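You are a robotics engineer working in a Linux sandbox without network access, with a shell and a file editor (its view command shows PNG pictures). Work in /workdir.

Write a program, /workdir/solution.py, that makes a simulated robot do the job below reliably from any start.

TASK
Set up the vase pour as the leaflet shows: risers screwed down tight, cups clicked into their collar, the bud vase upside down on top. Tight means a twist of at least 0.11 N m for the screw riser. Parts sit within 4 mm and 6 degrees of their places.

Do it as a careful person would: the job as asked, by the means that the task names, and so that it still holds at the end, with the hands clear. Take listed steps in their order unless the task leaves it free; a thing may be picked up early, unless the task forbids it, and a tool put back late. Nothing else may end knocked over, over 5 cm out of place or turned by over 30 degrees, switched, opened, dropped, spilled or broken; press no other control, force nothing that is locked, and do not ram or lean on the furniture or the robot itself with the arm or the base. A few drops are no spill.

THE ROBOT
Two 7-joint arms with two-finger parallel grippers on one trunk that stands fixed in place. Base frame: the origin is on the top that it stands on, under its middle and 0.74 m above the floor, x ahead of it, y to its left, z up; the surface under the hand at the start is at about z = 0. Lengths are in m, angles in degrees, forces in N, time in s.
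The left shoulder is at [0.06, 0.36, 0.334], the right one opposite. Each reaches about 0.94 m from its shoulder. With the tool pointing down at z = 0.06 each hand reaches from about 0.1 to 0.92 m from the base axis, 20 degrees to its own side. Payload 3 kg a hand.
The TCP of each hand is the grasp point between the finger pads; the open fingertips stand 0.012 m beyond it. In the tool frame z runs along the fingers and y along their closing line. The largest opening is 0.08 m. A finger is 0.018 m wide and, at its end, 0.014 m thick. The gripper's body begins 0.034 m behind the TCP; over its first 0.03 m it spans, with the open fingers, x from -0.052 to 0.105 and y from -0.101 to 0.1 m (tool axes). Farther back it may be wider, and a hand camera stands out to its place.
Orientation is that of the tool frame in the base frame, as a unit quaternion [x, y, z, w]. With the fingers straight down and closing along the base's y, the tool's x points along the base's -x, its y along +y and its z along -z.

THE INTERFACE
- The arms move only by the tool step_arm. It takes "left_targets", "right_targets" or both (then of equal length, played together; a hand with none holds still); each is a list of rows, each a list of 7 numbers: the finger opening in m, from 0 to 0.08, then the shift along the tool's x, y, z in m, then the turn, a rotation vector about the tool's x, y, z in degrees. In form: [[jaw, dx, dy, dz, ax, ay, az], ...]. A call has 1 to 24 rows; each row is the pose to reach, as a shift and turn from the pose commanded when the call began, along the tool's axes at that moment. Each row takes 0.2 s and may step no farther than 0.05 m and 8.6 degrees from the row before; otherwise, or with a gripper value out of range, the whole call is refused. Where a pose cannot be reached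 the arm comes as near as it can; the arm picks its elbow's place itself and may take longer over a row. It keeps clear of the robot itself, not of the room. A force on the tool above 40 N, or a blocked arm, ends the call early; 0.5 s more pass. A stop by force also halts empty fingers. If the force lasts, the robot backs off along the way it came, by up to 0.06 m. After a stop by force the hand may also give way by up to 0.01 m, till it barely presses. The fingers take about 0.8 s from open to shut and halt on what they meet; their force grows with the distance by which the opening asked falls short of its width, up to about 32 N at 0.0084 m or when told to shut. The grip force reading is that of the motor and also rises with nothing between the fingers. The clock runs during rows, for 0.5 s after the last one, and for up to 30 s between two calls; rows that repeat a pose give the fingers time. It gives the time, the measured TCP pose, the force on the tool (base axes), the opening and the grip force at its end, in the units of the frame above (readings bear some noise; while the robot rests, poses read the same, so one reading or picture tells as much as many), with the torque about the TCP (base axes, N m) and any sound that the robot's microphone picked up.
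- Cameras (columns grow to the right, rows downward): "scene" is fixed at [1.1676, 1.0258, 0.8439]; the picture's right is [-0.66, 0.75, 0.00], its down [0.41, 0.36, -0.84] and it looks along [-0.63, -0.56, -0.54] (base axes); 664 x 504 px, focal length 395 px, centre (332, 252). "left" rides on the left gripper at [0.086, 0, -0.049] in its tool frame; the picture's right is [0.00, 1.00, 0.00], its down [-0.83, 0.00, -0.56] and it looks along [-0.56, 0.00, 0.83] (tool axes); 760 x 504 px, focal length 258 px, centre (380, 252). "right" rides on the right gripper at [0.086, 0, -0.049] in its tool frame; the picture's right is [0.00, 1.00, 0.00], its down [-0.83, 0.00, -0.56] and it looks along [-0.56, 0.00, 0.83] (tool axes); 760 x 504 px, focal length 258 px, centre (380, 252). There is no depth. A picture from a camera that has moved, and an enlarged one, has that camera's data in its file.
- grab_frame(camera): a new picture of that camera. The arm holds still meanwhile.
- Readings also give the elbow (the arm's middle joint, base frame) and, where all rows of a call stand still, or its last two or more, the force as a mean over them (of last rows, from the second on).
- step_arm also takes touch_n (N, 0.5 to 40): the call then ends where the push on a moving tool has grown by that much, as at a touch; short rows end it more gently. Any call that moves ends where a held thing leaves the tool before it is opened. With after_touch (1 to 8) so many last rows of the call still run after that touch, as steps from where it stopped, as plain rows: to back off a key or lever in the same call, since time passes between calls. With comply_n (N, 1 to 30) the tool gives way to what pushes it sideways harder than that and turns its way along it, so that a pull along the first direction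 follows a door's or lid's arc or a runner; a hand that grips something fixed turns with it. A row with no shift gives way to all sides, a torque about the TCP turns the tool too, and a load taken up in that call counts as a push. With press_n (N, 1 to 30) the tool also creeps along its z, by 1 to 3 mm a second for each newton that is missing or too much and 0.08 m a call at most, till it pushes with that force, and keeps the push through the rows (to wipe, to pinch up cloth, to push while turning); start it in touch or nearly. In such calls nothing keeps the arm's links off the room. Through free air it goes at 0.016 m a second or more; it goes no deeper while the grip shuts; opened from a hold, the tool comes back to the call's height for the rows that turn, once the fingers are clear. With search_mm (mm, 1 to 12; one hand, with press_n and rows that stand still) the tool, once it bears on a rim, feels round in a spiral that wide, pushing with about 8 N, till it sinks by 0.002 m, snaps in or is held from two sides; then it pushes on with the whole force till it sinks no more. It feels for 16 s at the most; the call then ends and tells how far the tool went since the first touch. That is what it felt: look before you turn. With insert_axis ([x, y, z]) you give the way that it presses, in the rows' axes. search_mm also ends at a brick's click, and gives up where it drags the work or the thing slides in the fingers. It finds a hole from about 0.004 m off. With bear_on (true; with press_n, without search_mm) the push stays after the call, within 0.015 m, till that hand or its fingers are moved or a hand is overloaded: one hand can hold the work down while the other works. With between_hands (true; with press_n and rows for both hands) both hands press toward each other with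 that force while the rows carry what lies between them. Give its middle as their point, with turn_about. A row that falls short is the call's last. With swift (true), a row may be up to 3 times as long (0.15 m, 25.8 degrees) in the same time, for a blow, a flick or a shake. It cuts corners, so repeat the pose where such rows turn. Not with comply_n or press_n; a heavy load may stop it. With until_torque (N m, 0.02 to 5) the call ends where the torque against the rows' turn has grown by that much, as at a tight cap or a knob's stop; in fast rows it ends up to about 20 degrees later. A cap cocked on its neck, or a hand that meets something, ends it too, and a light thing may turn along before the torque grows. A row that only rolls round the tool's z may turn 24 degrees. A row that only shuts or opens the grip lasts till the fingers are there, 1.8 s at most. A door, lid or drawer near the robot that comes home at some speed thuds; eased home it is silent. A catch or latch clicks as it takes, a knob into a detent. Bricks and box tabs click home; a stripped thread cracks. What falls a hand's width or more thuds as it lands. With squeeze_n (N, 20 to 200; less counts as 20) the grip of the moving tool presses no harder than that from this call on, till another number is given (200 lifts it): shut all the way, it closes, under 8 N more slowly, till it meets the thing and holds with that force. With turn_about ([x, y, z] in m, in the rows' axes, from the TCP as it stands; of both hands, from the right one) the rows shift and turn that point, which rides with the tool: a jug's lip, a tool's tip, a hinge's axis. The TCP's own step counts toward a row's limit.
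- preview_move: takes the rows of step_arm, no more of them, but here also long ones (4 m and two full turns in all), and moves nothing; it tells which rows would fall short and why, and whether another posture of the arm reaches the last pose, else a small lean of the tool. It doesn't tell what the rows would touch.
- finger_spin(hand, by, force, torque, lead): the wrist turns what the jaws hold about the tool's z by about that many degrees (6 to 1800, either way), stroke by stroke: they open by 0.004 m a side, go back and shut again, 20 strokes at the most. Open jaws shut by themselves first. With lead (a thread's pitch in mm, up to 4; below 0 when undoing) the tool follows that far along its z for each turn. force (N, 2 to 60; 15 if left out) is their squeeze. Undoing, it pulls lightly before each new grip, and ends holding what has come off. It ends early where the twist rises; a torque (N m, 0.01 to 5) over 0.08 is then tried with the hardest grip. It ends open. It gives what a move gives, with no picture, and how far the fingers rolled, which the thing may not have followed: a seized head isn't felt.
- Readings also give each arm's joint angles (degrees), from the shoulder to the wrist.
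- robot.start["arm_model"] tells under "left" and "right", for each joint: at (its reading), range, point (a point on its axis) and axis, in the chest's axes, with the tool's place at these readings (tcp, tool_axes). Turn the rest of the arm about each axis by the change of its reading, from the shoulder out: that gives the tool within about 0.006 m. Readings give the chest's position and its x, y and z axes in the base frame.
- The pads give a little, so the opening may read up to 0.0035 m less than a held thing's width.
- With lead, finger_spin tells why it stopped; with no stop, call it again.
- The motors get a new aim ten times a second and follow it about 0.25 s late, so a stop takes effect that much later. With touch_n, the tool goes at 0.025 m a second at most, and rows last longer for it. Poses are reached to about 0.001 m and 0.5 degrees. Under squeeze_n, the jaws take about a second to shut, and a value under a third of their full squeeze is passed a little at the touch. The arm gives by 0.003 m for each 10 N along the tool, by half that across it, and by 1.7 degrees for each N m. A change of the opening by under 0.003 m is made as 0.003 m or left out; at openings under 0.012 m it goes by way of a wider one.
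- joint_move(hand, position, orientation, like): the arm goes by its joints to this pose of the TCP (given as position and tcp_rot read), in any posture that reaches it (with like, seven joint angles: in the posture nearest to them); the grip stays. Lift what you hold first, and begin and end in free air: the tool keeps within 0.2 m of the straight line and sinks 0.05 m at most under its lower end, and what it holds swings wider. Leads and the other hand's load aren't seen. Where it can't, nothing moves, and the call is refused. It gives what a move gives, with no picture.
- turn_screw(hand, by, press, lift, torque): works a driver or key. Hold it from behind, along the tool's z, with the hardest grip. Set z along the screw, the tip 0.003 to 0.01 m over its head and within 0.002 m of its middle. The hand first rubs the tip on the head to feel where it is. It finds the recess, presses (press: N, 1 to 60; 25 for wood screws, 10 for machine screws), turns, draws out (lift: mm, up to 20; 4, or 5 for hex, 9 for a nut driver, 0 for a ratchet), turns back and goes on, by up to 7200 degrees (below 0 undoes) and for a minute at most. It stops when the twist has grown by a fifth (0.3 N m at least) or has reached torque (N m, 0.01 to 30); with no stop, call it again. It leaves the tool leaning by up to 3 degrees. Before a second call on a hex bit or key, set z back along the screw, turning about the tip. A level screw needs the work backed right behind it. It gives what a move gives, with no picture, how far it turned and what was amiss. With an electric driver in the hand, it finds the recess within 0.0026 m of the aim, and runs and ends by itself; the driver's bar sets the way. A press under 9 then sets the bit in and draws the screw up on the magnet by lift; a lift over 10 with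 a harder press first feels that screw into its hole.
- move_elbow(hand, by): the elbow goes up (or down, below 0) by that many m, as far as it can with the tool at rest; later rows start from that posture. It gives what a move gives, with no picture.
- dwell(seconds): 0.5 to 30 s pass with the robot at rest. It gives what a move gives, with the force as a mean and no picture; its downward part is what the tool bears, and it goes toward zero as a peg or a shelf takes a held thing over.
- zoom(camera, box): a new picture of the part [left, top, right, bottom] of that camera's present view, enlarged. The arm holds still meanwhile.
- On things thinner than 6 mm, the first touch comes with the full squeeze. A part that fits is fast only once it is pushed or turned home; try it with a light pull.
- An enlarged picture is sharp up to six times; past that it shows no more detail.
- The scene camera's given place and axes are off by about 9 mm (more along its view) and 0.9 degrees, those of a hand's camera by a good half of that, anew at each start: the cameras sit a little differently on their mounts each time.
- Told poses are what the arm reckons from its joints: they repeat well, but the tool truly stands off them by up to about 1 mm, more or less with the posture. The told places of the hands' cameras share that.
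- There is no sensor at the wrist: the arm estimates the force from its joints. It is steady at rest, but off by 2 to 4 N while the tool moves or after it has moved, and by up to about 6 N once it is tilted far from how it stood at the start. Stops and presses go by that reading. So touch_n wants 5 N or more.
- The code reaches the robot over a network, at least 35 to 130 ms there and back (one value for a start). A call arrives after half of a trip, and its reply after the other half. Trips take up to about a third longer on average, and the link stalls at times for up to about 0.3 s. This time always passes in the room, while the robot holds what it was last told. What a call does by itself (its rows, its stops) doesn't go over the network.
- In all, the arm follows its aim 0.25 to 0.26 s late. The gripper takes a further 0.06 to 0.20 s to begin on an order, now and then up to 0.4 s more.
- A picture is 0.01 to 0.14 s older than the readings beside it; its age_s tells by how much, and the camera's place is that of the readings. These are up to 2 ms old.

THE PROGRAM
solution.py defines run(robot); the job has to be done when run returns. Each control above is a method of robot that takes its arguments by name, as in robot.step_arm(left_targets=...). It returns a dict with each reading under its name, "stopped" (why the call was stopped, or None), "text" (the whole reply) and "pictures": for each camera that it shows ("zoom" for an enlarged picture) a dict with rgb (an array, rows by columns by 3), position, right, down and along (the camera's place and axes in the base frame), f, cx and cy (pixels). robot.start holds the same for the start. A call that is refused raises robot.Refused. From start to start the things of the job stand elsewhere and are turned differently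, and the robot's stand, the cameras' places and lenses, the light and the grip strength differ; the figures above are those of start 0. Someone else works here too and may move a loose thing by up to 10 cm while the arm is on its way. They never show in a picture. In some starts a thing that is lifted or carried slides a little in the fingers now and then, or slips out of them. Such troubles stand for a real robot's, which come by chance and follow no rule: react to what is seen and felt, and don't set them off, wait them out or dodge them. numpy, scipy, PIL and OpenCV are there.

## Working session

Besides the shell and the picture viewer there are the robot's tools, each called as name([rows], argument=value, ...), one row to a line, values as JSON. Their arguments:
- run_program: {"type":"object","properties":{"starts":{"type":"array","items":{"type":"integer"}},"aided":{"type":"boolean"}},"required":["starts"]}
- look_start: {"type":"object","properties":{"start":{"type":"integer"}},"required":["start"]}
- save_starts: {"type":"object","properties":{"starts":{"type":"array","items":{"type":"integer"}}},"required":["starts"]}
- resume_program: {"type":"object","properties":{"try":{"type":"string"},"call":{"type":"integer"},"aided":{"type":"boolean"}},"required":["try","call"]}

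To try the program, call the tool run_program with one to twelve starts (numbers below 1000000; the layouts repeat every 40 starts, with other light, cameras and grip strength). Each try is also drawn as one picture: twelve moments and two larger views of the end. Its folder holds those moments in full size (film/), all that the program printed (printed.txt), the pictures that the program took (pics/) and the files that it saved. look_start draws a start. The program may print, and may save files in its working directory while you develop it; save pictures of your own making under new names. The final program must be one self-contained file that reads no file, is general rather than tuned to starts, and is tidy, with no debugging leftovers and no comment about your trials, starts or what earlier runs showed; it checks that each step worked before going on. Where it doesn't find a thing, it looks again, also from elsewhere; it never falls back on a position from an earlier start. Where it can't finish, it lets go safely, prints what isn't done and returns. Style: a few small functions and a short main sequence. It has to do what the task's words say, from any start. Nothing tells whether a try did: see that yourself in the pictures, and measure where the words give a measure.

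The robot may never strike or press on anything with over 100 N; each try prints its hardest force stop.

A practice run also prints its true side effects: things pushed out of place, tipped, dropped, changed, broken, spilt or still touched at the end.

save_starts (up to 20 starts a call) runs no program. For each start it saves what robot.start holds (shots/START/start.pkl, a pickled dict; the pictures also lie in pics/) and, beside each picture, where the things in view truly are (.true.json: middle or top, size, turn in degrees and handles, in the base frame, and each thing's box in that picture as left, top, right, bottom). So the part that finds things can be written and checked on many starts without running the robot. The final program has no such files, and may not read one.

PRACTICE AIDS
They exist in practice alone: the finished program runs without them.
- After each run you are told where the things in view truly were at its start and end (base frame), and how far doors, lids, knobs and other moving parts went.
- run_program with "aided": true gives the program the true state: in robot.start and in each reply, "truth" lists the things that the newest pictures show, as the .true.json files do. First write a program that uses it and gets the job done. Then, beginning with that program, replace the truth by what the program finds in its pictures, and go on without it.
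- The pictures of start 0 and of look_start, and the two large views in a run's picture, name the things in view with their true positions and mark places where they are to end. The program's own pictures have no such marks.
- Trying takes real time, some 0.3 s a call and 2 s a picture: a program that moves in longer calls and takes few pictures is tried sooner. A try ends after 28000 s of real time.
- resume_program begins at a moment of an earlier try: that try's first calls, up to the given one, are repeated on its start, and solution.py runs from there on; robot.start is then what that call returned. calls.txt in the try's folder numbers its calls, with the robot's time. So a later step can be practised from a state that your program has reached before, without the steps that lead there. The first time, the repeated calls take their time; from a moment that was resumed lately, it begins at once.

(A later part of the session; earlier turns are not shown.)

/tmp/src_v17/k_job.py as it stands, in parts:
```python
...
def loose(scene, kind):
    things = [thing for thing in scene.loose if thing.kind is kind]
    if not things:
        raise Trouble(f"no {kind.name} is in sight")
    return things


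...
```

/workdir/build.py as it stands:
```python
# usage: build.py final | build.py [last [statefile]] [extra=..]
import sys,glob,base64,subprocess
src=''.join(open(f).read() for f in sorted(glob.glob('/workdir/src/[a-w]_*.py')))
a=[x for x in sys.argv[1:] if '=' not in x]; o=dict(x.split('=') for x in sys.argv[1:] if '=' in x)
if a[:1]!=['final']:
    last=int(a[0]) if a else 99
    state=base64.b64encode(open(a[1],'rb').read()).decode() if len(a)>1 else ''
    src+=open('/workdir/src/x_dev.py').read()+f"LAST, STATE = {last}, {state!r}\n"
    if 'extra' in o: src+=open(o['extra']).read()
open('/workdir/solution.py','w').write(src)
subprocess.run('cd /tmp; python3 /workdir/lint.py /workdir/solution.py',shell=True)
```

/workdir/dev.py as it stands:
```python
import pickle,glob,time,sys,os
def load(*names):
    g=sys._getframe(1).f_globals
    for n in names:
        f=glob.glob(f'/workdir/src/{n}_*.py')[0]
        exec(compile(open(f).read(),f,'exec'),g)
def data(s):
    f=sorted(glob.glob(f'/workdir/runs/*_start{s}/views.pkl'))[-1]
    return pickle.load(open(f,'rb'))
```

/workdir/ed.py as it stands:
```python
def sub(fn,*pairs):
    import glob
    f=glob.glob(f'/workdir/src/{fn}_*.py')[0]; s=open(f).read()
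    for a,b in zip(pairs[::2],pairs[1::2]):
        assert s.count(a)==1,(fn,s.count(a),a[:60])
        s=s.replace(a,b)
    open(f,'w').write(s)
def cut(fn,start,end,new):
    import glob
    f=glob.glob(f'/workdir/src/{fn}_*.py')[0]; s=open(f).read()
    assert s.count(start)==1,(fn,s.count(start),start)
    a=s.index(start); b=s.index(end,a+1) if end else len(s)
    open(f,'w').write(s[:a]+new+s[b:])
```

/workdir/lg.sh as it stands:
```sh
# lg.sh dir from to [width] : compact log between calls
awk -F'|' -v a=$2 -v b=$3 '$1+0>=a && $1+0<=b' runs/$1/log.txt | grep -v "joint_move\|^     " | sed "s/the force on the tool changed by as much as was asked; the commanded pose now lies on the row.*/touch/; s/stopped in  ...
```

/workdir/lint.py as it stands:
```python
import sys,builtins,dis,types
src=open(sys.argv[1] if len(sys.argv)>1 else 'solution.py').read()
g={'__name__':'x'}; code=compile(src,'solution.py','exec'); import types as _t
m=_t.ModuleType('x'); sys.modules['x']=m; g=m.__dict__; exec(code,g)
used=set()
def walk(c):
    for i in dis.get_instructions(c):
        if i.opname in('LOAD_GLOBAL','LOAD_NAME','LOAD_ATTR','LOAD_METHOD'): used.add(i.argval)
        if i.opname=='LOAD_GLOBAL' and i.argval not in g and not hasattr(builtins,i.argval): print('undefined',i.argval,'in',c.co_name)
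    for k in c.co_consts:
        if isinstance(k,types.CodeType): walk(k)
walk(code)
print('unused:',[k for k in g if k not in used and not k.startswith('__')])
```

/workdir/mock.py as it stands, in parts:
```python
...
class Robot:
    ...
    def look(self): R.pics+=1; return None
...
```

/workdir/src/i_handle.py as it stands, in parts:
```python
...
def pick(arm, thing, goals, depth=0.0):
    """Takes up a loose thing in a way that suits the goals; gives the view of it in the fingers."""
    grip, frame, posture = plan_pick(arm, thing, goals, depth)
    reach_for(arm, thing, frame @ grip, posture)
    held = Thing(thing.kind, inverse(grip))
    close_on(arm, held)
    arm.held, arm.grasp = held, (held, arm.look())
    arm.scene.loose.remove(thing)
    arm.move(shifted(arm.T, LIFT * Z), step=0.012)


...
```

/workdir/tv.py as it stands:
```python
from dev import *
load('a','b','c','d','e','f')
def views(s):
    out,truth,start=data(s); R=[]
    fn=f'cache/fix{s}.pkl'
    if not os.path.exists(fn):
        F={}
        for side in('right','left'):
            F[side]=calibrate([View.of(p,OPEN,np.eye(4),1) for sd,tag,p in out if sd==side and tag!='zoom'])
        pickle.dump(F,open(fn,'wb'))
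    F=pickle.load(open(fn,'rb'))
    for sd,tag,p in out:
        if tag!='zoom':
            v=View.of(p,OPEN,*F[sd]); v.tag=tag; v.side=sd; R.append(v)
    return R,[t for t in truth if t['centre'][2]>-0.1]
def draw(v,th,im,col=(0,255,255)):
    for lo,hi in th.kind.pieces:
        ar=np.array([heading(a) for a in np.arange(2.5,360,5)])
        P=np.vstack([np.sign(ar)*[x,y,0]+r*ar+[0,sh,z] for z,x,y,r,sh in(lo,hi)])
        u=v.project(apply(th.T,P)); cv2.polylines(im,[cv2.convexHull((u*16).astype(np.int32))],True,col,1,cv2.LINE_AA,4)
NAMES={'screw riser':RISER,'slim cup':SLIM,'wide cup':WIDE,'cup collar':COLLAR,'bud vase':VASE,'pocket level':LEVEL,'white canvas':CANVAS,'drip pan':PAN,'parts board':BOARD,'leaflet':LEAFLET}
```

```bash
cd /workdir && cat src/j_canvas.py src/k_job.py
```

```text
# ---------------------------------------------------------------- carrying the canvas by two corners

CORNER_JAW, CORNER_OPEN = 0.04, 0.056
CANVAS_BALLS = beads(floor_grid((-0.092, 0.093), (-0.069, 0.07), 0, 0.023).reshape(-1, 3), 0.0085)


def corner_grips(corner):
    """Tool poses in the canvas's frame with the fingers astride a corner, each with its cost."""
    outward = unit(corner)
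    edge = CANVAS.half * (corner - Z) - outward * CORNER_JAW / 2
    return [(pose(edge + Z * up, downward(bearing(outward), lean)) @ pose((-0.009, 0, -finger), turn(Z, spin)),
             (abs(lean - 15) / 20) ** 2 + 400 * up)
            for up, finger in ((0, 0.005), (0.005, 0.012)) for lean in (15, 5, 25, 35, -5) for spin in (0, 180)]


def corner_plans(arm, canvas, corner, path):
    """Cost, grip, first posture and body of the ways in which an arm can hold a corner along a path."""
    balls, plans = hand_balls(CORNER_OPEN), []
    for grip, cost in corner_grips(corner):
        if (cost < 2 or not plans) and arm.scene.risk(carried(balls, path[[0, -1]] @ grip), [canvas]).max() < np.inf:
            for posture in arm.chain.postures(canvas.T @ grip):
                postures = arm.chain.follow(posture, path @ grip)
                if postures is not None and arm.is_clear(postures, balls, without=[canvas]):
                    body = arm_balls(arm.chain, postures[::3], PALM[::3])
                    plans.append((cost + arm.chain.strain(postures).max() + arm.scene.whims(1)[0], grip, posture, body))
    return plans


def plan_carry(arms, canvas, place):
    """The goal, the carrying height, and each arm's grip and posture that keep the arms farthest from trouble."""
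    for height in (0.09, 0.115, 0.145):
        options = []
        for (goal, _), (a, b) in product(like_frames(CANVAS, place), product((-1, 1), repeat=2)):
            corner, path = a * X + b * Y, arch(canvas.T, goal, height, 0.02, 5)
            if (canvas.T[:3, :3] @ corner)[1] < 0 and arms[0].scene.gaps(carried(CANVAS_BALLS, path[2:-2]), [canvas]).min() > 0.008:
                for right, left in product(*(corner_plans(arm, canvas, side * corner, path) for arm, side in zip(arms, (1, -1)))):
                    gap = gap_between(right[3], left[3]).min()
                    if gap > 0.01:
                        options.append((right[0] + left[0] + 0.1 / gap, goal, height, (right[1:3], left[1:3])))
        if options:
            return min(options, key=lambda option: option[0])[1:]
    raise Blocked("no room to carry the canvas", canvas.middle)


def set_jaws(arms, jaw, **options):
    for arm in arms:
        arm.jaw = jaw
    move_together(arms, [[arm.T] * 2 for arm in arms], **options)


def clamped(arms):
    return all(abs(arm.width - CORNER_JAW) < 0.013 for arm in arms)


def clamp(arms, canvas, holds):
    """Brings the fingers astride two opposite corners and shuts them, so that the canvas is wedged between the hands."""
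    for arm in arms:
        arm.park()
    for arm, (grip, posture) in zip(arms[::-1], holds[::-1]):
        arm.set_jaw(CORNER_OPEN)
        arm.approach(canvas.T @ grip, posture, BACK_OFF * Z)
    if any(vacated(canvas, arm.look()) for arm in arms):
        raise Trouble("the canvas has moved")
    for arm, (grip, _) in zip(arms, holds):
        arm.move(canvas.T @ grip, touch_n=8)
    set_jaws(arms, 0, squeeze_n=20)
    if not clamped(arms):
        raise Trouble("the fingers did not close on the canvas's corners")


def held_canvas(arms, grips):
    """The canvas's pose as the hands give it; the deeper a corner sits, the wider those fingers stand."""
    frames = [arm.T @ inverse(grip) for arm, grip in zip(arms, grips)]
    have, want = (arms[1].T - arms[0].T)[:3, 3], frames[0][:3, :3] @ (grips[1] - grips[0])[:3, 3]
    inward = frames[0][:3, :3] @ unit(np.sign(grips[1][:3, 3]) * (X + Y))
    middle = (frames[0] + frames[1])[:3, 3] / 2 + inward * (arms[1].width - arms[0].width) / 4 * clamped(arms)
    return pose(middle, turn(Z, bearing(have) - bearing(want)) @ frames[0][:3, :3])


def carry(arms, grips, goal, height=0.0, step=0.015, **options):
    """Takes the clamped canvas to goal by way of height; tells whether nothing stopped it."""
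    now = held_canvas(arms, grips)
    poses = arch(now, goal, height, step, 4)
    return move_together(arms, [poses @ inverse(now) @ arm.T for arm in arms], **options)


def let_down(arms, grips, level):
    """Lowers the canvas till it bears, at most to level."""
    for _ in range(8):
        now = held_canvas(arms, grips)
        if carry(arms, grips, shifted(now, Z * (level - now[2, 3])), step=0.002, touch_n=5):
            return
        if now[2, 3] - held_canvas(arms, grips)[2, 3] < 0.001:
            return


def lay_canvas(arms, canvas, place):
    """Carries the canvas to its place and lets it down there."""
    goal, height, holds = plan_carry(arms, canvas, place)
    grips, above = [grip for grip, _ in holds], shifted(goal, Z * 0.018)
    clamp(arms, canvas, holds)
    try:
        if not (carry(arms, grips, above, height) and clamped(arms) and carry(arms, grips, above)):
            raise Trouble("the canvas did not get to its place")
    finally:
        if clamped(arms):
            let_down(arms, grips, goal[2, 3] - 0.005)
        canvas.T = held_canvas(arms, grips)
        set_jaws(arms, CORNER_OPEN)
        for arm in arms:
            arm.retreat([BACK_OFF * Z, -BACK_OFF * arm.T[:3, 2]])


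# ---------------------------------------------------------------- the steps of the leaflet

# What each part sits on, the height of its middle when it is set there, and how deep it then is in or over its seat.
SEATS = {RISER: (PAN, 0.0425, 0.008), CANVAS: (PAN, 0.056, 0), LEVEL: (CANVAS, 0.0785, 0), WIDE: (CANVAS, 0.1025, 0),
         COLLAR: (WIDE, 0.1435, 0.009), SLIM: (COLLAR, 0.202, 0.011), VASE: (COLLAR, 0.214, 0.0965)}
LEVEL_OFFSET, RISER_BODY, TIGHT_TOP = -0.08, 0.036, 0.0485
THREAD_PITCH, TIGHT = 1.25, 0.25
MOST_TURNS, MOST_SETBACKS = 45, 9


def place_of(scene, kind):
    """Where the next part of a kind belongs."""
    pan, (base, height, _) = scene.pan, SEATS[kind]
    if base is PAN:
        spot = apply(pan.T, STUDS[scene.count(RISER)]) if kind is RISER else pan.middle
    elif base is CANVAS:
        spot = (pan.middle + scene.part(CANVAS).middle) / 2 + pan.T[:3, 0] * LEVEL_OFFSET * (kind is LEVEL)
    else:
        spot = scene.part(base).middle
    return pose(spot * (X + Y) + Z * height, pan.T[:3, :3] @ turn(Z, 90 * (kind is LEVEL)))


def in_place(scene, thing, gap, degrees, rise=0.005):
    place = place_of(scene, thing.kind)
    twist = 0 if thing.kind.round else abs(wrap(angle(thing.T[:3, 0], place[:3, 0]), 180))
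    return (flat_gap(thing.middle, place[:3, 3]) < gap and abs(thing.middle[2] - place[2, 3]) < rise
            and max(angle(thing.axis, Z), twist) < degrees)


def choose(scene, kind):
    """The loose part of a kind that is nearest to done or else has most room; if none shows, its place is looked at."""
    def merit(thing):
        others = [other for other in [*scene.loose, *scene.fixed] if other is not thing]
        room = min(other.distance(thing.skin).min() for other in others)
        return in_place(scene, thing, 0.006, 15, 0.015) + (scene.pan.distance(thing.middle) < 0.03) / 2 + room + scene.whims(1)[0] / 10

    if not any(thing.kind is kind for thing in scene.loose):
        scene.loose.append(Thing(kind, place_of(scene, kind)))
    return max((thing for thing in scene.loose if thing.kind is kind), key=merit)


def keep_free(scene, room, thing):
    """No other loose thing may reach into the room."""
    for other in scene.loose:
        if other is not thing and min(room.distance(other.skin).min(), other.distance(room.skin).min()) < 0.003:
            raise Blocked(f"the {other.kind.name} is in the way", other.middle)


def seat(arm, tool, depth):
    """Lowers the held part to its place, feeling round for the seat if it bears on a rim, and lets go there."""
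    name, slack, above = arm.held.kind.name, min(0.6 * depth, 0.008) or 0.01, shifted(tool, Z * (depth + 0.012))
    arm.move(above, step=0.01)
    short = touch_down(arm, tool)
    if depth and short > slack:
        arm.call("step_arm", **arm.rows([arm.T] * 3), press_n=8, search_mm=4, insert_axis=(-arm.T[2, :3]).tolist())
        short = touch_down(arm, shifted(arm.T, Z * (tool - arm.T)[2, 3]))
    if not -0.006 < short < slack:
        arm.slide(raised(arm.T, above[2, 3]), step=0.01)
        raise Trouble(f"the {name} did not find its seat")
    return let_go(arm)


def bring(arms, scene, kind):
    """Takes a part to its place, turning it over on the way if need be; gives the arm and the part."""
    thing, (base, _, depth) = choose(scene, kind), SEATS[kind]
    for _ in range(4):
        arm = arm_for(arms, thing.middle)
        measure(arm, scene.pan if base is CANVAS else scene.part(base))
        if in_place(scene, locate(arm, thing), 0.004 if depth else 0.015, 8, 0.015 if kind is RISER else 0.005):
            return arm, thing
        place = place_of(scene, kind)
        keep_free(scene, Thing(kind, place), thing)
        try:
            pick(arm, thing, like_frames(kind, place), depth)
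        except Blocked:
            if thing.axis[2] > 0.9:
                raise
            thing = turn_over(arm, thing)
        else:
            return arm, seat(arm, hover(arm, like_frames(kind, place), depth, scene.part(base)), depth)
    raise Trouble(f"the {kind.name} does not stay upright")


def feel_top(arm, thing, top):
    """Sets the fingertips on the face of a thing that is top above its foot; gives that face's height."""
    tool = come_over(arm, thing, top + FINGERTIP, 0.023)
    arm.move(shifted(tool, Z * 0.012))
    if not arm.sink(shifted(tool, -Z * 0.008)):
        raise Trouble(f"the fingertips did not meet the {thing.kind.name}")
    return arm.T[2, 3] - FINGERTIP


def screw_down(arm, riser):
    """Turns a riser that sits on its stud till the twist rises, and feels that it is down on the nut."""
    keep_free(arm.scene, post(riser.middle * (X + Y) + Z * 0.068, 0.125, 0.2), riser)
    arm.move(come_over(arm, riser, END_GRIP[RISER] + 0.003, 0.052), touch_n=8)
    tight = any("twist" in (arm.call("finger_spin", hand=arm.side, by=1200, torque=TIGHT, lead=THREAD_PITCH)["stopped"] or "")
                for _ in range(4))
    arm.jaw = arm.width
    back_off(arm)
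    riser.T = pose(riser.middle * (X + Y) + Z * (TIGHT_TOP - RISER_BODY + RISER.height / 2))
    top = feel_top(arm, riser, RISER_BODY)
    back_off(arm)
    if not tight or abs(top - TIGHT_TOP) > 0.0025:
        raise Trouble("the riser is not tight on its nut")


def press_home(arm, thing):
    """Pushes on the top of a part that sits in its seat, harder and harder, till it snaps in."""
    seated = SEATS[thing.kind][1] + thing.kind.height / 2
    top, snapped = feel_top(arm, thing, thing.kind.height), False
    rest = arm.T
    for _ in range(8 if top < seated + 0.004 else 0):
        reply = arm.call("step_arm", **arm.rows([shifted(arm.T, -Z * 0.003)] * 3))
        snapped = "snap" in reply["text"]
        if snapped or reply["stopped"]:
            break
    arm.slide(shifted(arm.T, Z * 0.03), step=0.005)
    arm.move(shifted(rest, Z * BACK_OFF))
    if not snapped and top > seated:
        raise Trouble(f"the {thing.kind.name} did not click")


def centre(arm, thing, target):
    """Shifts a standing part, with all that is clicked to it, till it is seen over target; tells whether it is."""
    for attempt in range(3):
        measure(arm, thing)
        twist = 0 if thing.kind.round else wrap(bearing(target[:3, 0]) - bearing(thing.T[:3, 0]), 180)
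        if flat_gap(thing.middle, target[:3, 3]) < 0.0022 + 0.0005 * attempt and abs(twist) < 3:
            return thing.axis[2] > 0.99
        jaw = opening(thing.kind, np.eye(4))
        tool = come_over(arm, thing, END_GRIP[thing.kind] + 0.003, jaw)
        goal = pose(target[:3, 3] * (X + Y) + Z * tool[2, 3], turn(Z, twist) @ tool[:3, :3])
        arm.move(tool, touch_n=8)
        close_on(arm, Thing(thing.kind, inverse(tool) @ thing.T))
        for stop in (arm.T, goal):
            arm.move(shifted(stop, Z * 0.003), step=0.003)
        touch_down(arm, goal)
        arm.set_jaw(jaw)
        for part in [thing, arm.scene.part(WIDE)] if thing.kind is COLLAR else [thing]:
            part.T = goal @ inverse(tool) @ part.T
        back_off(arm)
    return False


def fit_riser(arms, scene, kind):
    arm, riser = bring(arms, scene, kind)
    screw_down(arm, riser)
    return riser


def fit_canvas(arms, scene, kind):
    canvas = choose(scene, kind)
    for _ in range(4):
        measure(arm_for(arms, scene.pan.middle), scene.pan)
        measure(arm_for(arms, canvas.middle), canvas)
        if in_place(scene, canvas, 0.0035, 2.5, 0.004):
            return canvas
        keep_free(scene, Thing(kind, place_of(scene, kind)), canvas)
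        lay_canvas(arms, canvas, place_of(scene, kind))
    raise Trouble("the canvas does not lie flat on the risers")


def stand_on_canvas(arms, scene, kind):
    arm, thing = bring(arms, scene, kind)
    if not centre(arm, thing, place_of(scene, kind)):
        raise Trouble(f"the {kind.name} does not stand in its place")
    return thing


def click_on(arms, scene, kind):
    arm, thing = bring(arms, scene, kind)
    press_home(arm, thing)
    thing.T = place_of(scene, kind)
    if kind is COLLAR and not centre(arm, thing, place_of(scene, WIDE)):
        raise Trouble("the collar does not sit over the middle of the canvas")
    return thing


def cap_with_vase(arms, scene, kind):
    arm, vase = bring(arms, scene, kind)
    measure(arm, vase)
    if not in_place(scene, vase, 0.005, 8):
        raise Trouble("the vase does not sit straight over the slim cup")
    return vase


STEPS = {RISER: fit_riser, CANVAS: fit_canvas, LEVEL: stand_on_canvas, WIDE: stand_on_canvas,
         COLLAR: click_on, SLIM: click_on, VASE: cap_with_vase}


def left_to_do(scene):
    return [kind for kind in STEPS for _ in range(PARTS[kind] - scene.count(kind))]


def free_hands(arms, scene):
    """Puts down what is held and draws the fingers back from whatever they are near."""
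    for arm in arms:
        if arm.held:
            arm.retreat([LIFT * Z])
            put_down(arm, resting_frames(scene, arm.held, arm.T[:3, 3], (0, 90, -90, 180)))
        elif not arm.is_clear(arm.q[None], hand_balls(OPEN), 0.015):
            arm.set_jaw(max(arm.jaw, min(OPEN, arm.width + 0.015)))
            back_off(arm)


def do_next(arms, scene, trouble):
    """Sorts out the last trouble, if any, and builds in the next part."""
    if isinstance(trouble, Blocked) and not any(arm.held for arm in arms):
        make_room(arms, scene, trouble.point)
    elif trouble or not scene.pan:
        free_hands(arms, scene)
        survey(arms, scene)
    kind = left_to_do(scene)[0]
    part = STEPS[kind](arms, scene, kind)
    scene.loose.remove(part)
    scene.built.append(part)


def run(robot):
    scene, trouble = Scene(), None
    arms = [Arm(robot, side, scene) for side in ("right", "left")]
    arms[0].other, arms[1].other = arms[::-1]
    for _ in range(MOST_TURNS):
        if left_to_do(scene) and scene.setbacks < MOST_SETBACKS:
            try:
                do_next(arms, scene, trouble)
                trouble, scene.setbacks = None, 0
            except Trouble as latest:
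                trouble, scene.setbacks = latest, scene.setbacks + 1
                print("Setback:", trouble)
    with suppress(Trouble):
        free_hands(arms, scene)
        for arm in arms:
            arm.park()
    if left_to_do(scene):
        print("Not done:", ", ".join(kind.name for kind in left_to_do(scene)))
```

```bash
cd /workdir && python3 - <<'E'
from ed import *
sub('i',"""    arm.held, arm.grasp = held, (held, arm.look())
    arm.scene.loose.remove(thing)""","""    arm.held = held
    arm.scene.loose.remove(thing)
    arm.grasp = held, arm.look()""")
E
cat mock.py; cat hv.py; ls runs | tail -20; df -h /workdir | tail -1
```

```text
import sys,pickle,time,os,glob,types,traceback
m=types.ModuleType('sol'); sys.modules['sol']=m; G=m.__dict__
for f in sorted(glob.glob('/workdir/src/[a-w]_*.py')): exec(compile(open(f).read(),f,'exec'),G)
globals().update({k:v for k,v in G.items() if not k.startswith('__')})
from dev import data
KINDS={k.name:k for k in(RISER,SLIM,WIDE,COLLAR,VASE,LEVEL,CANVAS,PAN,BOARD,LEAFLET)}
NAMES={'screw riser':RISER,'slim cup':SLIM,'wide cup':WIDE,'cup collar':COLLAR,'bud vase':VASE,'pocket level':LEVEL,'white canvas':CANVAS}
def get_scene(s):
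    fn=f'cache/scene{s}.pkl'
    if os.path.exists(fn): return pickle.load(open(fn,'rb'))
    out,truth,start=data(s); F=pickle.load(open(f'cache/fix{s}.pkl','rb'))
    sides=[[View.of(p,OPEN,*F[sd]) for sd,tag,p in out if sd==side and (tag=='sur' or (s<12 and tag=='cal' and False))] for side in('right','left')]
    sc=Scene()
    map_room(sc,sides[0]+sides[1],[View.of(p,OPEN,*F[sd]) for sd,tag,p in out if tag=='cal'])
    find_parts(sc,sides); found=sc.loose
    for t in truth:
        k=NAMES.get(t['name'])
        if k and not any(f.kind is k and np.linalg.norm(f.middle-t['centre'])<0.008 for f in found):
            print(s,'from truth',t['name'],t['centre'],t['tilt'])
            if k is VASE: found=[f for f in found if f.kind is not k]
            found.append(Thing(k,pose(t['centre'],axes(turn(Z,t['yaw']-90)@turn(Y,t['tilt'])@Z*(-1 if k is VASE else 1)))))
    for f in found:
        if abs(f.axis[2])>0.99: f.T=pose(f.middle,axes(Z*f.axis[2],f.T[:3,0]))
    sc.loose=found
    pickle.dump(sc,open(fn,'wb')); return pickle.load(open(fn,'rb'))
class Refused(Exception): pass
class Robot:
    Refused=Refused
    def __init__(s,start):
        s.start=start; s.K={k:Chain(start,k) for k in('left','right')}; s.q={k:np.radians(start[k+'_joint angles']) for k in s.K}; s.w={k:0.08 for k in s.K}; s.t=0; s.n=0; s.pics=0
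        s.start=dict(start,**s.reply())
    def T(s,k): return s.K[k].forward(s.q[k][None])[0][0]
    def reply(s,**kw):
        r={'stopped':None,'text':'snap','clock':s.t}
        for k in s.K:
            T=s.T(k); r.update({k+'_position':T[:3,3],k+'_tcp_rot':Rotation.from_matrix(T[:3,:3]).as_quat(),k+'_joint angles':np.degrees(s.q[k]),k+'_width':s.w[k],k+'_force':[0,0,0],k+'_mean force':[0,0,0],k+'_wrist_torque':[0,0,0]})
        return dict(r,**kw)
    def step_arm(s,left_targets=None,right_targets=None,**kw):
        for k,rows in(('left',left_targets),('right',right_targets)):
            if rows:
                assert len(rows)<=24
                T0=s.T(k); P=[T0@pose(r[1:4],Rotation.from_rotvec(r[4:],degrees=True).as_matrix()) for r in rows]
                for A,B in zip([T0]+P,P):
                    assert np.linalg.norm((A-B)[:3,3])<=0.05 and Rotation.from_matrix(A[:3,:3].T@B[:3,:3]).magnitude()<=np.radians(8.6)
                    q,ok=s.K[k].solve(s.q[k][None],B,12); s.q[k]=q[0]
                    if not ok[0] or s.K[k].room(q[0])<0: print('   !! row not reached',k,s.K[k].room(q[0]))
                jaw=rows[-1][0]
                if jaw==0 and s.w[k]>0.062 or jaw==0 and not s.arms[k].held:
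                    T=s.T(k); ys=np.arange(0.045,0,-0.0002); w=0
                    for th in s.scene.loose+s.scene.built[4:]:
                        d=th.distance(apply(T,ys[:,None,None]*Y+np.outer((-0.006,0.003,0.012),Z))).min(1)
                        if (d<0).any(): w=max(w,2*ys[(d<0).argmax()])
                    if not s.arms[k].held: s.w[k]=0.04 if left_targets and right_targets else w
                elif jaw>0: s.w[k]=jaw
                n=len(rows)
        s.t+=0.6+0.2*n; s.n+=1; return s.reply()
    def joint_move(s,hand,position,orientation,like):
        q,ok=s.K[hand].solve(np.radians(like)[None],pose(position,Rotation.from_quat(orientation).as_matrix()),12); assert ok[0]
        s.q[hand]=q[0]; s.t+=2.2; s.n+=1; return s.reply()
    def finger_spin(s,hand,**kw):
        s.t+=165; s.w[hand]=0.055
        th=min(s.scene.loose,key=lambda t:np.linalg.norm(t.middle-s.T(hand)[:3,3])); pass
        return s.reply(text='twist',stopped='the twist at the wrist rose',**{'fingers rolled':2100})
    def dwell(s,seconds): s.t+=seconds; return s.reply()
def trial(s,verbose=False):
    sc0=get_scene(s); _,_,start=data(s); R=Robot(start); R.arms={}
    def survey(arms,scene):
        for a in arms: R.arms[a.side]=a
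        R.scene=scene
        if not scene.pan:
            scene.__dict__.update(sc0.__dict__); scene.cleared=np.zeros(3)
            for t in [*scene.loose,scene.pan,*scene.boards]: t.kind=KINDS[t.kind.name]
    G['survey']=survey
    def look(self): R.pics+=1; return None
    G['Arm'].look=look; G['vacated']=lambda *a:False; G['sight_held']=lambda *a:0; G['follow_pan']=lambda *a:None
    G['refit']=lambda th,v,d=None:(th,1); G['lacks_vial']=lambda *a:False; G['outline']=lambda *a:None; G['fit']=lambda th,*a:th
    def sink(self,goal): self.slide(shifted(goal,Z*0.008),step=0.002); return True
    G['Arm'].sink=sink
    G['let_down']=lambda arms,grips,level:G['carry'](arms,grips,shifted(G['held_canvas'](arms,grips),-Z*0.018))
    if 'pc0' not in G: G['pc0']=G['plan_carry']
    def pc(arms,c,p):
        t=time.time(); r=G['pc0'](arms,c,p); print('   carry',r[1],'turn %.0f'%wrap(bearing(r[0][:3,0])-bearing(c.T[:3,0])),[(np.round((c.T@g)[:2,3],2).tolist(),round(angle(g[:3,2],-Z)),'out' if g[2,0]<0 else 'in') for g,_ in r[2]],'t %.0f'%(time.time()-t)); return r
    G['plan_carry']=pc
    if 'pd0' not in G: G['pd0']=G['put_down']
    def pd(arm,goals):
        th=G['pd0'](arm,goals)
        if verbose: print('      put',th.kind.name,th.middle.round(3),'tilt %.0f'%angle(th.axis,Z))
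        return th
    G['put_down']=pd
    if verbose:
        if 'gl0' not in G: G['gl0']=G['Arm'].glide
        def gl(self,goal,exits=()):
            top=[0]; mv=self.move
            def move(T,**k): top[0]=max(top[0],T[2,3]); mv(T,**k)
            self.move=move; t=time.time(); r=G['gl0'](self,goal,exits); del self.move; print('      glide',r,'top %.3f goal %.3f tilt %.0f t %.1f'%(top[0],goal[2,3],angle(goal[:3,2],-Z),time.time()-t)); return r
        G['Arm'].glide=gl
        if 'pp0' not in G: G['pp0']=G['plan_pick']
        def pp(arm,thing,goals,depth):
            t=time.time(); r=G['pp0'](arm,thing,goals,depth); T=r[1]@r[0]
            print('   pick',arm.side,thing.kind.name,np.round(thing.middle,3),'tilt %.0f'%angle(thing.axis,Z),'tool tilt %.0f'%angle(T[:3,2],-Z),'cam z %.2f'%T[2,0],'pitch %.0f'%angle(r[0][:3,2],-Z),'t %.1f'%(time.time()-t)); return r
        G['plan_pick']=pp
    t=time.time(); G['run'](R); print(s,'sim %.0f s, calls %d, pics %d, cpu %.0f'%(R.t,R.n,R.pics,time.time()-t),'built',len(R.scene.built),flush=True)
if __name__=='__main__':
    for s in [a for a in sys.argv[1:] if a!='-v']:
        try: trial(int(s),'-v' in sys.argv)
        except Exception: traceback.print_exc()
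from pv import *
def unraw(r): return View(cv2.imdecode(r['rgb'],1),r['told'],r['f'],r['middle'],r['jaw'],r['fix'],r['gain'])
def helds(pat):
    R=[]
    for f in sorted(glob.glob(f'runs/{pat}/held_*.pkl')):
        h=pickle.load(open(f,'rb')); h['view']=unraw(h['view']); h['kind']=KINDS[h['kind']]; h['name']=f[5:].replace('_start','s').replace('/held_',':')[:-4]; R.append(h)
    return R
def sheet(ims,cols):
    while len(ims)%cols: ims.append(ims[0]*0)
    Image.fromarray(np.vstack([np.hstack(ims[i:i+cols]) for i in range(0,len(ims),cols)])).save('m.png')
if __name__=='__main__':
    ims=[]
    for h in helds(sys.argv[1]):
        if h['kind'] is RISER and len(sys.argv)<3: continue
        v=h['view']; im=v.rgb.copy(); draw(v,Thing(h['kind'],h['tool']@h['held']),im); im=im[164:504,210:550].copy(); cv2.putText(im,h['name'],(2,14),0,0.5,(255,255,0)); ims.append(im)
    sheet(ims,5)
015_start14
016_start0
016_start14
017_start0
017_start1
017_start12
017_start14
018_start7
019_start0
019_start1
019_start12
019_start15
019_start16
019_start2
019_start3
019_start4
019_start5
019_start6
019_start7
019_start9
/dev/vda        252G  3.1G   79G   4% /
```

```bash
cd /workdir && python3 build.py 2
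```

```text
unused: []
```

run_program(starts=[2,12], aided=true)

```text
start 2: the program ran to its end; ended at 535 s after 123 calls; force stops 0; side effects: none; picture: runs/020_start2/film.png
truly, at the start (base frame, m): drip pan middle [0.572, 0.057, 0.014], turned 4.0 degrees; white canvas middle [0.634, 0.35, 0.045], turned 89.0 degrees; pocket level middle [0.626, -0.174, 0.023], turned 77.0 degrees; wide cup middle [0.485, 0.415, 0.047], turned -171.0 degrees; bud vase middle [0.369, 0.304, 0.052], turned -143.0 degrees; screw riser middle [0.694, -0.245, 0.026], turned -149.0 degrees; screw riser middle [0.699, -0.173, 0.026], turned -135.0 degrees; screw riser middle [0.636, -0.279, 0.032], turned 95.0 degrees; screw riser middle [0.524, -0.317, 0.026], turned 95.0 degrees; cup collar middle [0.535, -0.243, 0.022], turned 6.0 degrees; slim cup middle [0.511, -0.18, 0.067], turned 95.0 degrees; parts board middle [0.584, 0.351, 0.025], turned 89.0 degrees; parts board middle [0.595, -0.213, 0.005], turned 95.0 degrees; paint-stained t-shirt middle [0.34, -0.485, 0.054], its own corners (two of the hem, then the upper outer ends) [[0.319, -0.579, 0.002], [0.323, -0.542, 0.001], [0.418, -0.583, 0.021], [0.356, -0.58, 0.002]], the middle of its top edge [0.339, -0.436, 0.099], 12% lying open; leaflet middle [0.258, 0.022, 0.133], turned 101.0 degrees
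truly, at the end (base frame, m): drip pan middle [0.57, 0.054, 0.014], turned 3.0 degrees; white canvas middle [0.634, 0.35, 0.045], turned 89.0 degrees; pocket level middle [0.626, -0.174, 0.023], turned 77.0 degrees; wide cup middle [0.485, 0.415, 0.047], turned -171.0 degrees; bud vase middle [0.369, 0.304, 0.052], turned -143.0 degrees; screw riser middle [0.694, -0.245, 0.026], turned -149.0 degrees; screw riser middle [0.699, -0.173, 0.026], turned -135.0 degrees; screw riser middle [0.508, 0.012, 0.035], turned 94.0 degrees; screw riser middle [0.504, 0.089, 0.035], turned 89.0 degrees; cup collar middle [0.535, -0.243, 0.022], turned 6.0 degrees; slim cup middle [0.511, -0.18, 0.067], turned 95.0 degrees; leaflet middle [0.255, 0.021, 0.133], turned 101.0 degrees; parts board middle [0.584, 0.351, 0.025], turned 89.0 degrees; parts board middle [0.595, -0.213, 0.005], turned 95.0 degrees

start 12: the program ran to its end; ended at 679 s after 225 calls; force stops 0; side effects: none; picture: runs/020_start12/film.png
truly, at the start (base frame, m): drip pan middle [0.555, 0.02, 0.014], turned 87.0 degrees; white canvas middle [0.591, 0.313, 0.045], turned 93.0 degrees; pocket level middle [0.682, -0.185, 0.023], turned -145.0 degrees; wide cup middle [0.442, 0.268, 0.047], turned -171.0 degrees; bud vase middle [0.325, 0.299, 0.052], turned 157.0 degrees; screw riser middle [0.623, -0.333, 0.026], turned -62.0 degrees; screw riser middle [0.6, -0.251, 0.026], turned -74.0 degrees; screw riser middle [0.527, -0.212, 0.026], turned 128.0 degrees; screw riser middle [0.583, -0.174, 0.026], turned -39.0 degrees; cup collar middle [0.509, -0.379, 0.022], turned 178.0 degrees; slim cup middle [0.463, -0.244, 0.067], turned 93.0 degrees; parts board middle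 [0.545, -0.28, 0.005], turned 93.0 degrees; parts board middle [0.541, 0.311, 0.025], turned 93.0 degrees; paint-stained t-shirt middle [0.29, -0.535, 0.054], its own corners (two of the hem, then the upper outer ends) [[0.269, -0.629, 0.002], [0.273, -0.592, 0.001], [0.368, -0.634, 0.021], [0.306, -0.63, 0.002]], the middle of its top edge [0.289, -0.486, 0.099], 12% lying open
truly, at the end (base frame, m): drip pan middle [0.555, 0.019, 0.014], turned 84.0 degrees; white canvas middle [0.591, 0.313, 0.045], turned 93.0 degrees; pocket level middle [0.682, -0.185, 0.023], turned -145.0 degrees; wide cup middle [0.442, 0.268, 0.047], turned -171.0 degrees; bud vase middle [0.325, 0.299, 0.052], turned 157.0 degrees; screw riser middle [0.511, -0.041, 0.035], turned -12.0 degrees; screw riser middle [0.587, -0.048, 0.035], turned -105.0 degrees; screw riser middle [0.527, -0.212, 0.026], turned 128.0 degrees; screw riser middle [0.583, -0.174, 0.026], turned -39.0 degrees; cup collar middle [0.509, -0.379, 0.022], turned 178.0 degrees; slim cup middle [0.463, -0.244, 0.067], turned 93.0 degrees; leaflet middle [0.262, -0.005, 0.133], turned 91.0 degrees; parts board middle [0.545, -0.28, 0.005], turned 93.0 degrees; parts board middle [0.541, 0.311, 0.025], turned 93.0 degrees
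Setback: the riser has moved
Setback: the riser is no longer in the fingers
```

```bash
cd /workdir; bash lg.sh 020_start2 20 130 190
```

```text
40|59 survey 
45|80 pan pan [571.7 57.2 10.0] tilt 0.0 yaw 4.1 | err [-0.3 0.2 -0.0] tilt 0 yaw 4.0
49|84 refit riser [634.6 -279.3 33.2] tilt 0.0 yaw 108.4 | err [-1.4 -0.3 1.2] tilt 0 yaw 95.0 sup 0.90 moved [-0.4 0.5 -0.0]
49|84 plan right riser tool tilt 0 cam z -0.00 pitch 0 at [634.6 -279.3 34.0]
50|87 s  r [667.4 -164.7 160.8] w51.0 F[-0.7, -1.1, 0.2]  
53|92 s {'touch_n': 8} r [634.7 -279.3 33.6] w51.0 F[0.4, 0.0, 3.2]  
54|94 s {'squeeze_n': 200} r [634.7 -279.1 33.6] w35.9 F[1.5, 0.5, 1.0]  
55|94 held riser [634.7 -279.1 31.1] tilt 0.0 yaw 0.0 | err [-0.3 -0.1 -0.9] tilt 0 yaw 95.0 truth-expected in tool [-0.3 -0.1 -0.9]
56|95 s  r [634.0 -279.0 63.3] w35.9 F[-1.0, -0.2, -1.1]  
57|96 s  r [634.5 -279.3 109.8] w35.9 F[-0.5, -1.4, -0.6]  
58|99 s  r [511.8 14.6 109.9] w35.9 F[0.7, -1.1, -0.4]  
59|100 s  r [510.9 15.1 72.9] w35.9 F[-0.5, -0.6, 1.8]  
60|100 held riser [510.9 15.1 70.4] tilt 0.0 yaw 0.0 | err [-1.1 -0.9 -0.6] tilt 0 yaw 95.0 truth-expected in tool [-1.4 -0.1 -0.6]
61|101 s  r [511.1 15.3 64.9] w35.9 F[0.0, -1.1, 1.8]  
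62|103 s {'touch_n': 5} r [511.4 14.5 51.7] w35.8 F[-1.4, -2.0, 2.9] ["STOP 9: touch
63|104 s {'touch_n': 5} r [511.4 14.4 51.6] w35.8 F[-1.1, -2.6, 3.0] ["STOP 3: touch
63|104 lowered, above goal 6.6
64|107 s {'press_n': 8, 'search_mm': 4} r [510.2 13.6 44.5] w35.8 F[0.5, -0.5, 2.2] ['the right tool went since the first touch: [-0.0013, -0.0009, -0.0071]', 'STOP 3: it sank and bears agai
65|108 s {'touch_n': 5} r [510.2 13.6 44.5] w35.8 F[0.1, -0.5, 2.1] ["STOP 3: touch
65|108 lowered, above goal -0.5
66|109 s  r [510.2 13.6 44.4] w49.8 F[-0.1, -0.7, 1.5]  
67|111 s  r [510.0 12.8 104.7] w49.8 F[-0.4, -2.0, -1.0]  
68|112 s  r [510.1 12.9 104.7] w52.8 F[-0.4, -2.0, -0.8]  
70|114 s {'touch_n': 8} r [509.8 13.7 44.7] w52.8 F[0.3, -1.2, 1.9]  
71|184    finger_spin {'by': 1200, 'torque': 0.25, 'lead': 1.25} r [510.4 13.4 40.3] w54.8 F[-0.3, -2.4, 0.1] ['fingers rolled: 1040.0', 'strokes: 7'] 
72|250    finger_spin {'by': 1200, 'torque': 0.25, 'lead': 1.25} r [510.8 12.9 36.4] w54.6 F[-0.5, 0.0, 1.0] ['fingers rolled: 900.0', 'strokes: 6'] 
73|288    finger_spin {'by': 1200, 'torque': 0.25, 'lead': 1.25} r [509.5 12.4 36.3] w54.7 F[-0.7, -0.5, 1.1] ['fingers rolled: 216.0', 'strokes: 4', 'stopped: the twist at the wrist rose to
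74|289 s  r [510.5 12.7 96.3] w54.7 F[-0.6, -1.5, 0.8]  
75|291 s  r [509.8 12.9 96.3] w22.7 F[-0.2, -1.9, 0.3]  
77|293 s  r [510.6 13.6 72.4] w22.7 F[-0.9, -0.2, 1.1]  
78|295 s {'touch_n': 5} r [509.9 13.9 60.5] w22.7 F[0.4, -2.0, 2.5] ["STOP 8: touch
79|296 s {'touch_n': 5} r [509.9 13.8 60.5] w22.7 F[0.3, -1.6, 1.0] ["STOP 3: touch
79|296 top at 48.5
80|298 s  r [509.6 14.0 119.8] w22.7 F[0.8, -1.5, 0.7]  
80|298 === STEP 2 riser cpu 29
81|299 s  r [509.6 14.3 119.9] w80.0 F[-0.6, -0.2, -0.2]  
85|304 pan pan [569.9 55.4 10.0] tilt 0.0 yaw 3.5 | err [-1.1 0.4 -0.0] tilt 0 yaw 3.0
89|309 refit riser [523.1 -316.9 26.9] tilt 90.0 yaw 5.9 | err [-0.9 0.1 0.9] tilt 90 yaw 95.0 sup 0.85 moved [-0.3 0.1 -0.3]
89|309 plan right riser tool tilt 53 cam z 0.79 pitch 38 at [524.9 -316.7 28.5]
90|312 s  r [599.6 -199.4 140.2] w50.0 F[0.5, -0.8, 0.1]  
93|316 s {'touch_n': 8} r [524.8 -316.7 29.2] w50.0 F[0.9, 0.0, 0.9]  
94|317 s {'squeeze_n': 200} r [524.9 -316.9 28.8] w35.4 F[0.6, -0.4, 1.4]  
95|317 held riser [523.0 -317.1 27.0] tilt 90.2 yaw 5.7 | err [-1.0 -0.1 1.0] tilt 90 yaw 95.0 truth-expected in tool [-1.4 -0.0 -0.2]
96|318 s  r [524.6 -316.7 59.1] w35.4 F[-0.4, 0.5, -0.2]  
97|321 s  r [523.9 -316.5 230.3] w35.4 F[0.8, -2.1, -0.9]  
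100|327 s  r [503.2 89.7 72.6] w35.3 F[-1.5, -0.6, 1.4]  
101|327 held riser [505.0 89.7 70.7] tilt 0.1 yaw 118.2 | err [-1.0 -0.3 -0.3] tilt 1 yaw 90.0 truth-expected in tool [-0.9 0.3 0.4]
102|328 s  r [502.7 89.0 63.7] w35.3 F[-1.7, -1.6, 1.6]  
103|331 s {'touch_n': 5} r [501.5 89.6 43.5] w35.3 F[0.2, -2.7, 2.7] ['the right forearm leant on something, up to 27 N', 'stops so far: 1', 'STOP 13: the arm was blocked; the commanded pose
104|332 s {'touch_n': 5} r [501.5 89.6 43.5] w35.3 F[0.1, -2.1, 2.6] ['stops so far: 1', "STOP 3: touch
104|332 lowered, above goal -0.9
105|333 s  r [501.6 89.7 43.4] w50.3 F[0.0, -1.0, 1.4] ['stops so far: 1'] 
106|334 s  r [501.8 88.8 103.5] w50.3 F[-0.1, -0.7, 0.9] ['stops so far: 1'] 
107|336 s  r [501.8 89.2 103.6] w50.3 F[-0.3, -0.7, 0.9] ['stops so far: 1'] 
108|337 s  r [501.7 88.5 159.4] w50.3 F[-0.6, -1.5, 1.5] ['stops so far: 1'] 
109|339    jmove  r [503.3 89.2 159.7] w50.3 F[0.0, -2.0, 0.1] ['stops so far: 1'] 
110|341 s  r [503.7 89.8 79.3] w50.3 F[-0.9, -0.8, 1.2] ['stops so far: 1'] 
111|342 s {'touch_n': 8} r [502.9 89.0 43.5] w50.3 F[-0.1, -1.7, 1.5] ['stops so far: 1'] 
112|410    finger_spin {'by': 1200, 'torque': 0.25, 'lead': 1.25} r [503.9 88.7 40.9] w54.6 F[1.4, -1.5, 0.8] ['stops so far: 1', 'fingers rolled: 1010.0', 'strokes: 7'] 
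113|476    finger_spin {'by': 1200, 'torque': 0.25, 'lead': 1.25} r [503.5 88.6 37.5] w54.2 F[0.3, 0.0, 1.3] ['stops so far: 1', 'fingers rolled: 900.0', 'strokes: 6'] 
114|523    finger_spin {'by': 1200, 'torque': 0.25, 'lead': 1.25} r [502.6 90.8 36.6] w54.2 F[1.1, -2.3, 0.4] ['stops so far: 1', 'fingers rolled: 261.0', 'strokes: 5', 'stopped: the twist a
115|524 s  r [502.7 90.3 96.3] w54.2 F[0.6, -0.6, 0.6] ['stops so far: 1'] 
116|526 s  r [502.6 90.3 96.7] w23.3 F[0.0, -0.3, -0.3] ['stops so far: 1'] 
117|527 s  r [501.9 90.2 159.7] w23.3 F[0.2, -0.9, -1.7] ['stops so far: 1'] 
118|529    jmove  r [503.2 89.7 160.1] w23.3 F[-1.4, -0.7, 1.0] ['stops so far: 1'] 
119|530 s  r [503.4 89.8 95.8] w23.3 F[0.0, -1.0, 0.8] ['stops so far: 1'] 
120|531 s  r [503.7 89.6 72.0] w23.3 F[-0.7, -2.0, 1.1] ['stops so far: 1'] 
121|533 s {'touch_n': 5} r [503.4 89.3 60.5] w23.2 F[0.4, -2.1, 2.9] ['stops so far: 1', "STOP 8: touch
122|534 s {'touch_n': 5} r [503.5 89.3 60.5] w23.3 F[0.5, -2.5, 1.3] ['stops so far: 1', "STOP 3: touch
122|534 top at 48.5
123|535 s  r [503.5 89.1 120.0] w23.3 F[0.7, -1.6, 0.3] ['stops so far: 1'] 
123|535 END cpu 31
```

```bash
cd /workdir && sed -n 96,106p runs/020_start2/calls.txt | cut -c1-400; ls runs/020_start2 runs/020_start2/film; cat pv.py
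```

```text
96 318.5 s step_arm
97 321.1 s step_arm
98 323.1 s joint_move
99 325.1 s joint_move
100 327.0 s step_arm
101 327.0 s grab_frame
102 327.8 s step_arm
103 330.8 s step_arm
104 332.0 s step_arm
105 333.1 s step_arm
106 334.5 s step_arm
runs/020_start2:
calls.txt
film
film.png
held_060.pkl
held_101.pkl
log.txt
pics
printed.txt
solution.py
state_1_call80.pkl
state_2_call123.pkl
state_s_call40.pkl

runs/020_start2/film:
00_0s.png
01_11s.png
02_37s.png
03_48s.png
04_59s.png
05_89s.png
06_100s.png
07_184s.png
08_288s.png
09_321s.png
10_476s.png
11_535s.png
# helpers: views from a run's saved pictures
from dev import *
load('a','b','c','d','e','f','g','h','i','j','k')
import json
from PIL import Image
exec('def draw'+open('tv.py').read().split('def draw')[1])
KINDS={k.name:k for k in(RISER,SLIM,WIDE,COLLAR,VASE,LEVEL,CANVAS,PAN,BOARD,LEAFLET)}
def state(d): return pickle.load(open(sorted(glob.glob(d+'/state_*'),key=lambda f:int(f.split('call')[-1][:-4]))[0],'rb'))
def pics(d): return sorted((f for f in glob.glob(d+'/pics/*_*.png') if 'scene' not in f and '/000_' not in f),key=lambda f:int(f.split('/')[-1].split('_')[0]))
def view(f,st,jaw=0.08):
    j=json.load(open(f[:-4]+'.json')); j=j.get('camera',j) if isinstance(j.get('camera'),dict) else j
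    j['rgb']=np.array(Image.open(f).convert('RGB')); return View.of(j,jaw,*st['cam'][1 if 'left' in f else 0])
def world(d,step,s):
    st=pickle.load(open(glob.glob(f'{d}/state_{step}_*')[0],'rb')); sc=Scene(); sc.pan,sc.desk=Thing(PAN,st['pan']),st['desk']
    for k in('fixed','boards','built','loose'): setattr(sc,k,[Thing(KINDS[n],T) if n in KINDS else cuboid((0,0,0),2*h,T) for n,T,h in st[k]])
    class R: start=pickle.load(open(f'shots/{s}/start.pkl','rb'))
    arms=[Arm(R,k,sc) for k in('right','left')]; arms[0].other,arms[1].other=arms[::-1]
    return arms,sc
import re
def grabs(d):
    """DEV call number -> picture file"""
    log=open(d+'/log.txt').read(); refused=[int(m) for m in re.findall(r'^(\d+)\|\d+ +REFUSED',log,re.M)]
    calls=[int(l.split()[0]) for l in open(d+'/calls.txt') if 'grab_frame' in l]
    if not any('refused' in l for l in open(d+'/calls.txt')):
        out=[]
        for c in calls:
            for r in refused: c+= c>=r
            out.append(c)
        calls=out
    return dict(zip(calls,pics(d)))
def refits(pat,name=None):
    """close looks: (label, kind, estimate middle, truth middle, true tilt, true yaw, views)"""
    R=[]
    for d in sorted(glob.glob('runs/'+pat)):
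        g=grabs(d); st=state(d); cs=sorted(g)
        for m in re.finditer(r'^(\d+)\|\d+ refit (.*?) \[(.*?)\] tilt (\S+) yaw (\S+) \| err \[(.*?)\] tilt (\S+) yaw (\S+) sup (\S+)',open(d+'/log.txt').read(),re.M):
            if name and m[2]!=name: continue
            n=int(m[1]); est=np.array(m[3].split(),float)/1000; tr=est-np.array(m[6].split(),float)/1000
            cc=[c for c in cs if c<=n][-2:]
            R.append(dict(label=f'{d[5:]}:{n}',kind=KINDS[m[2]],est=est,tilt=float(m[4]),yaw=float(m[5]),truth=tr,ttilt=float(m[7]),tyaw=float(m[8]),sup=float(m[9]),views=[view(g[c],st) for c in cc]))
    return R
```

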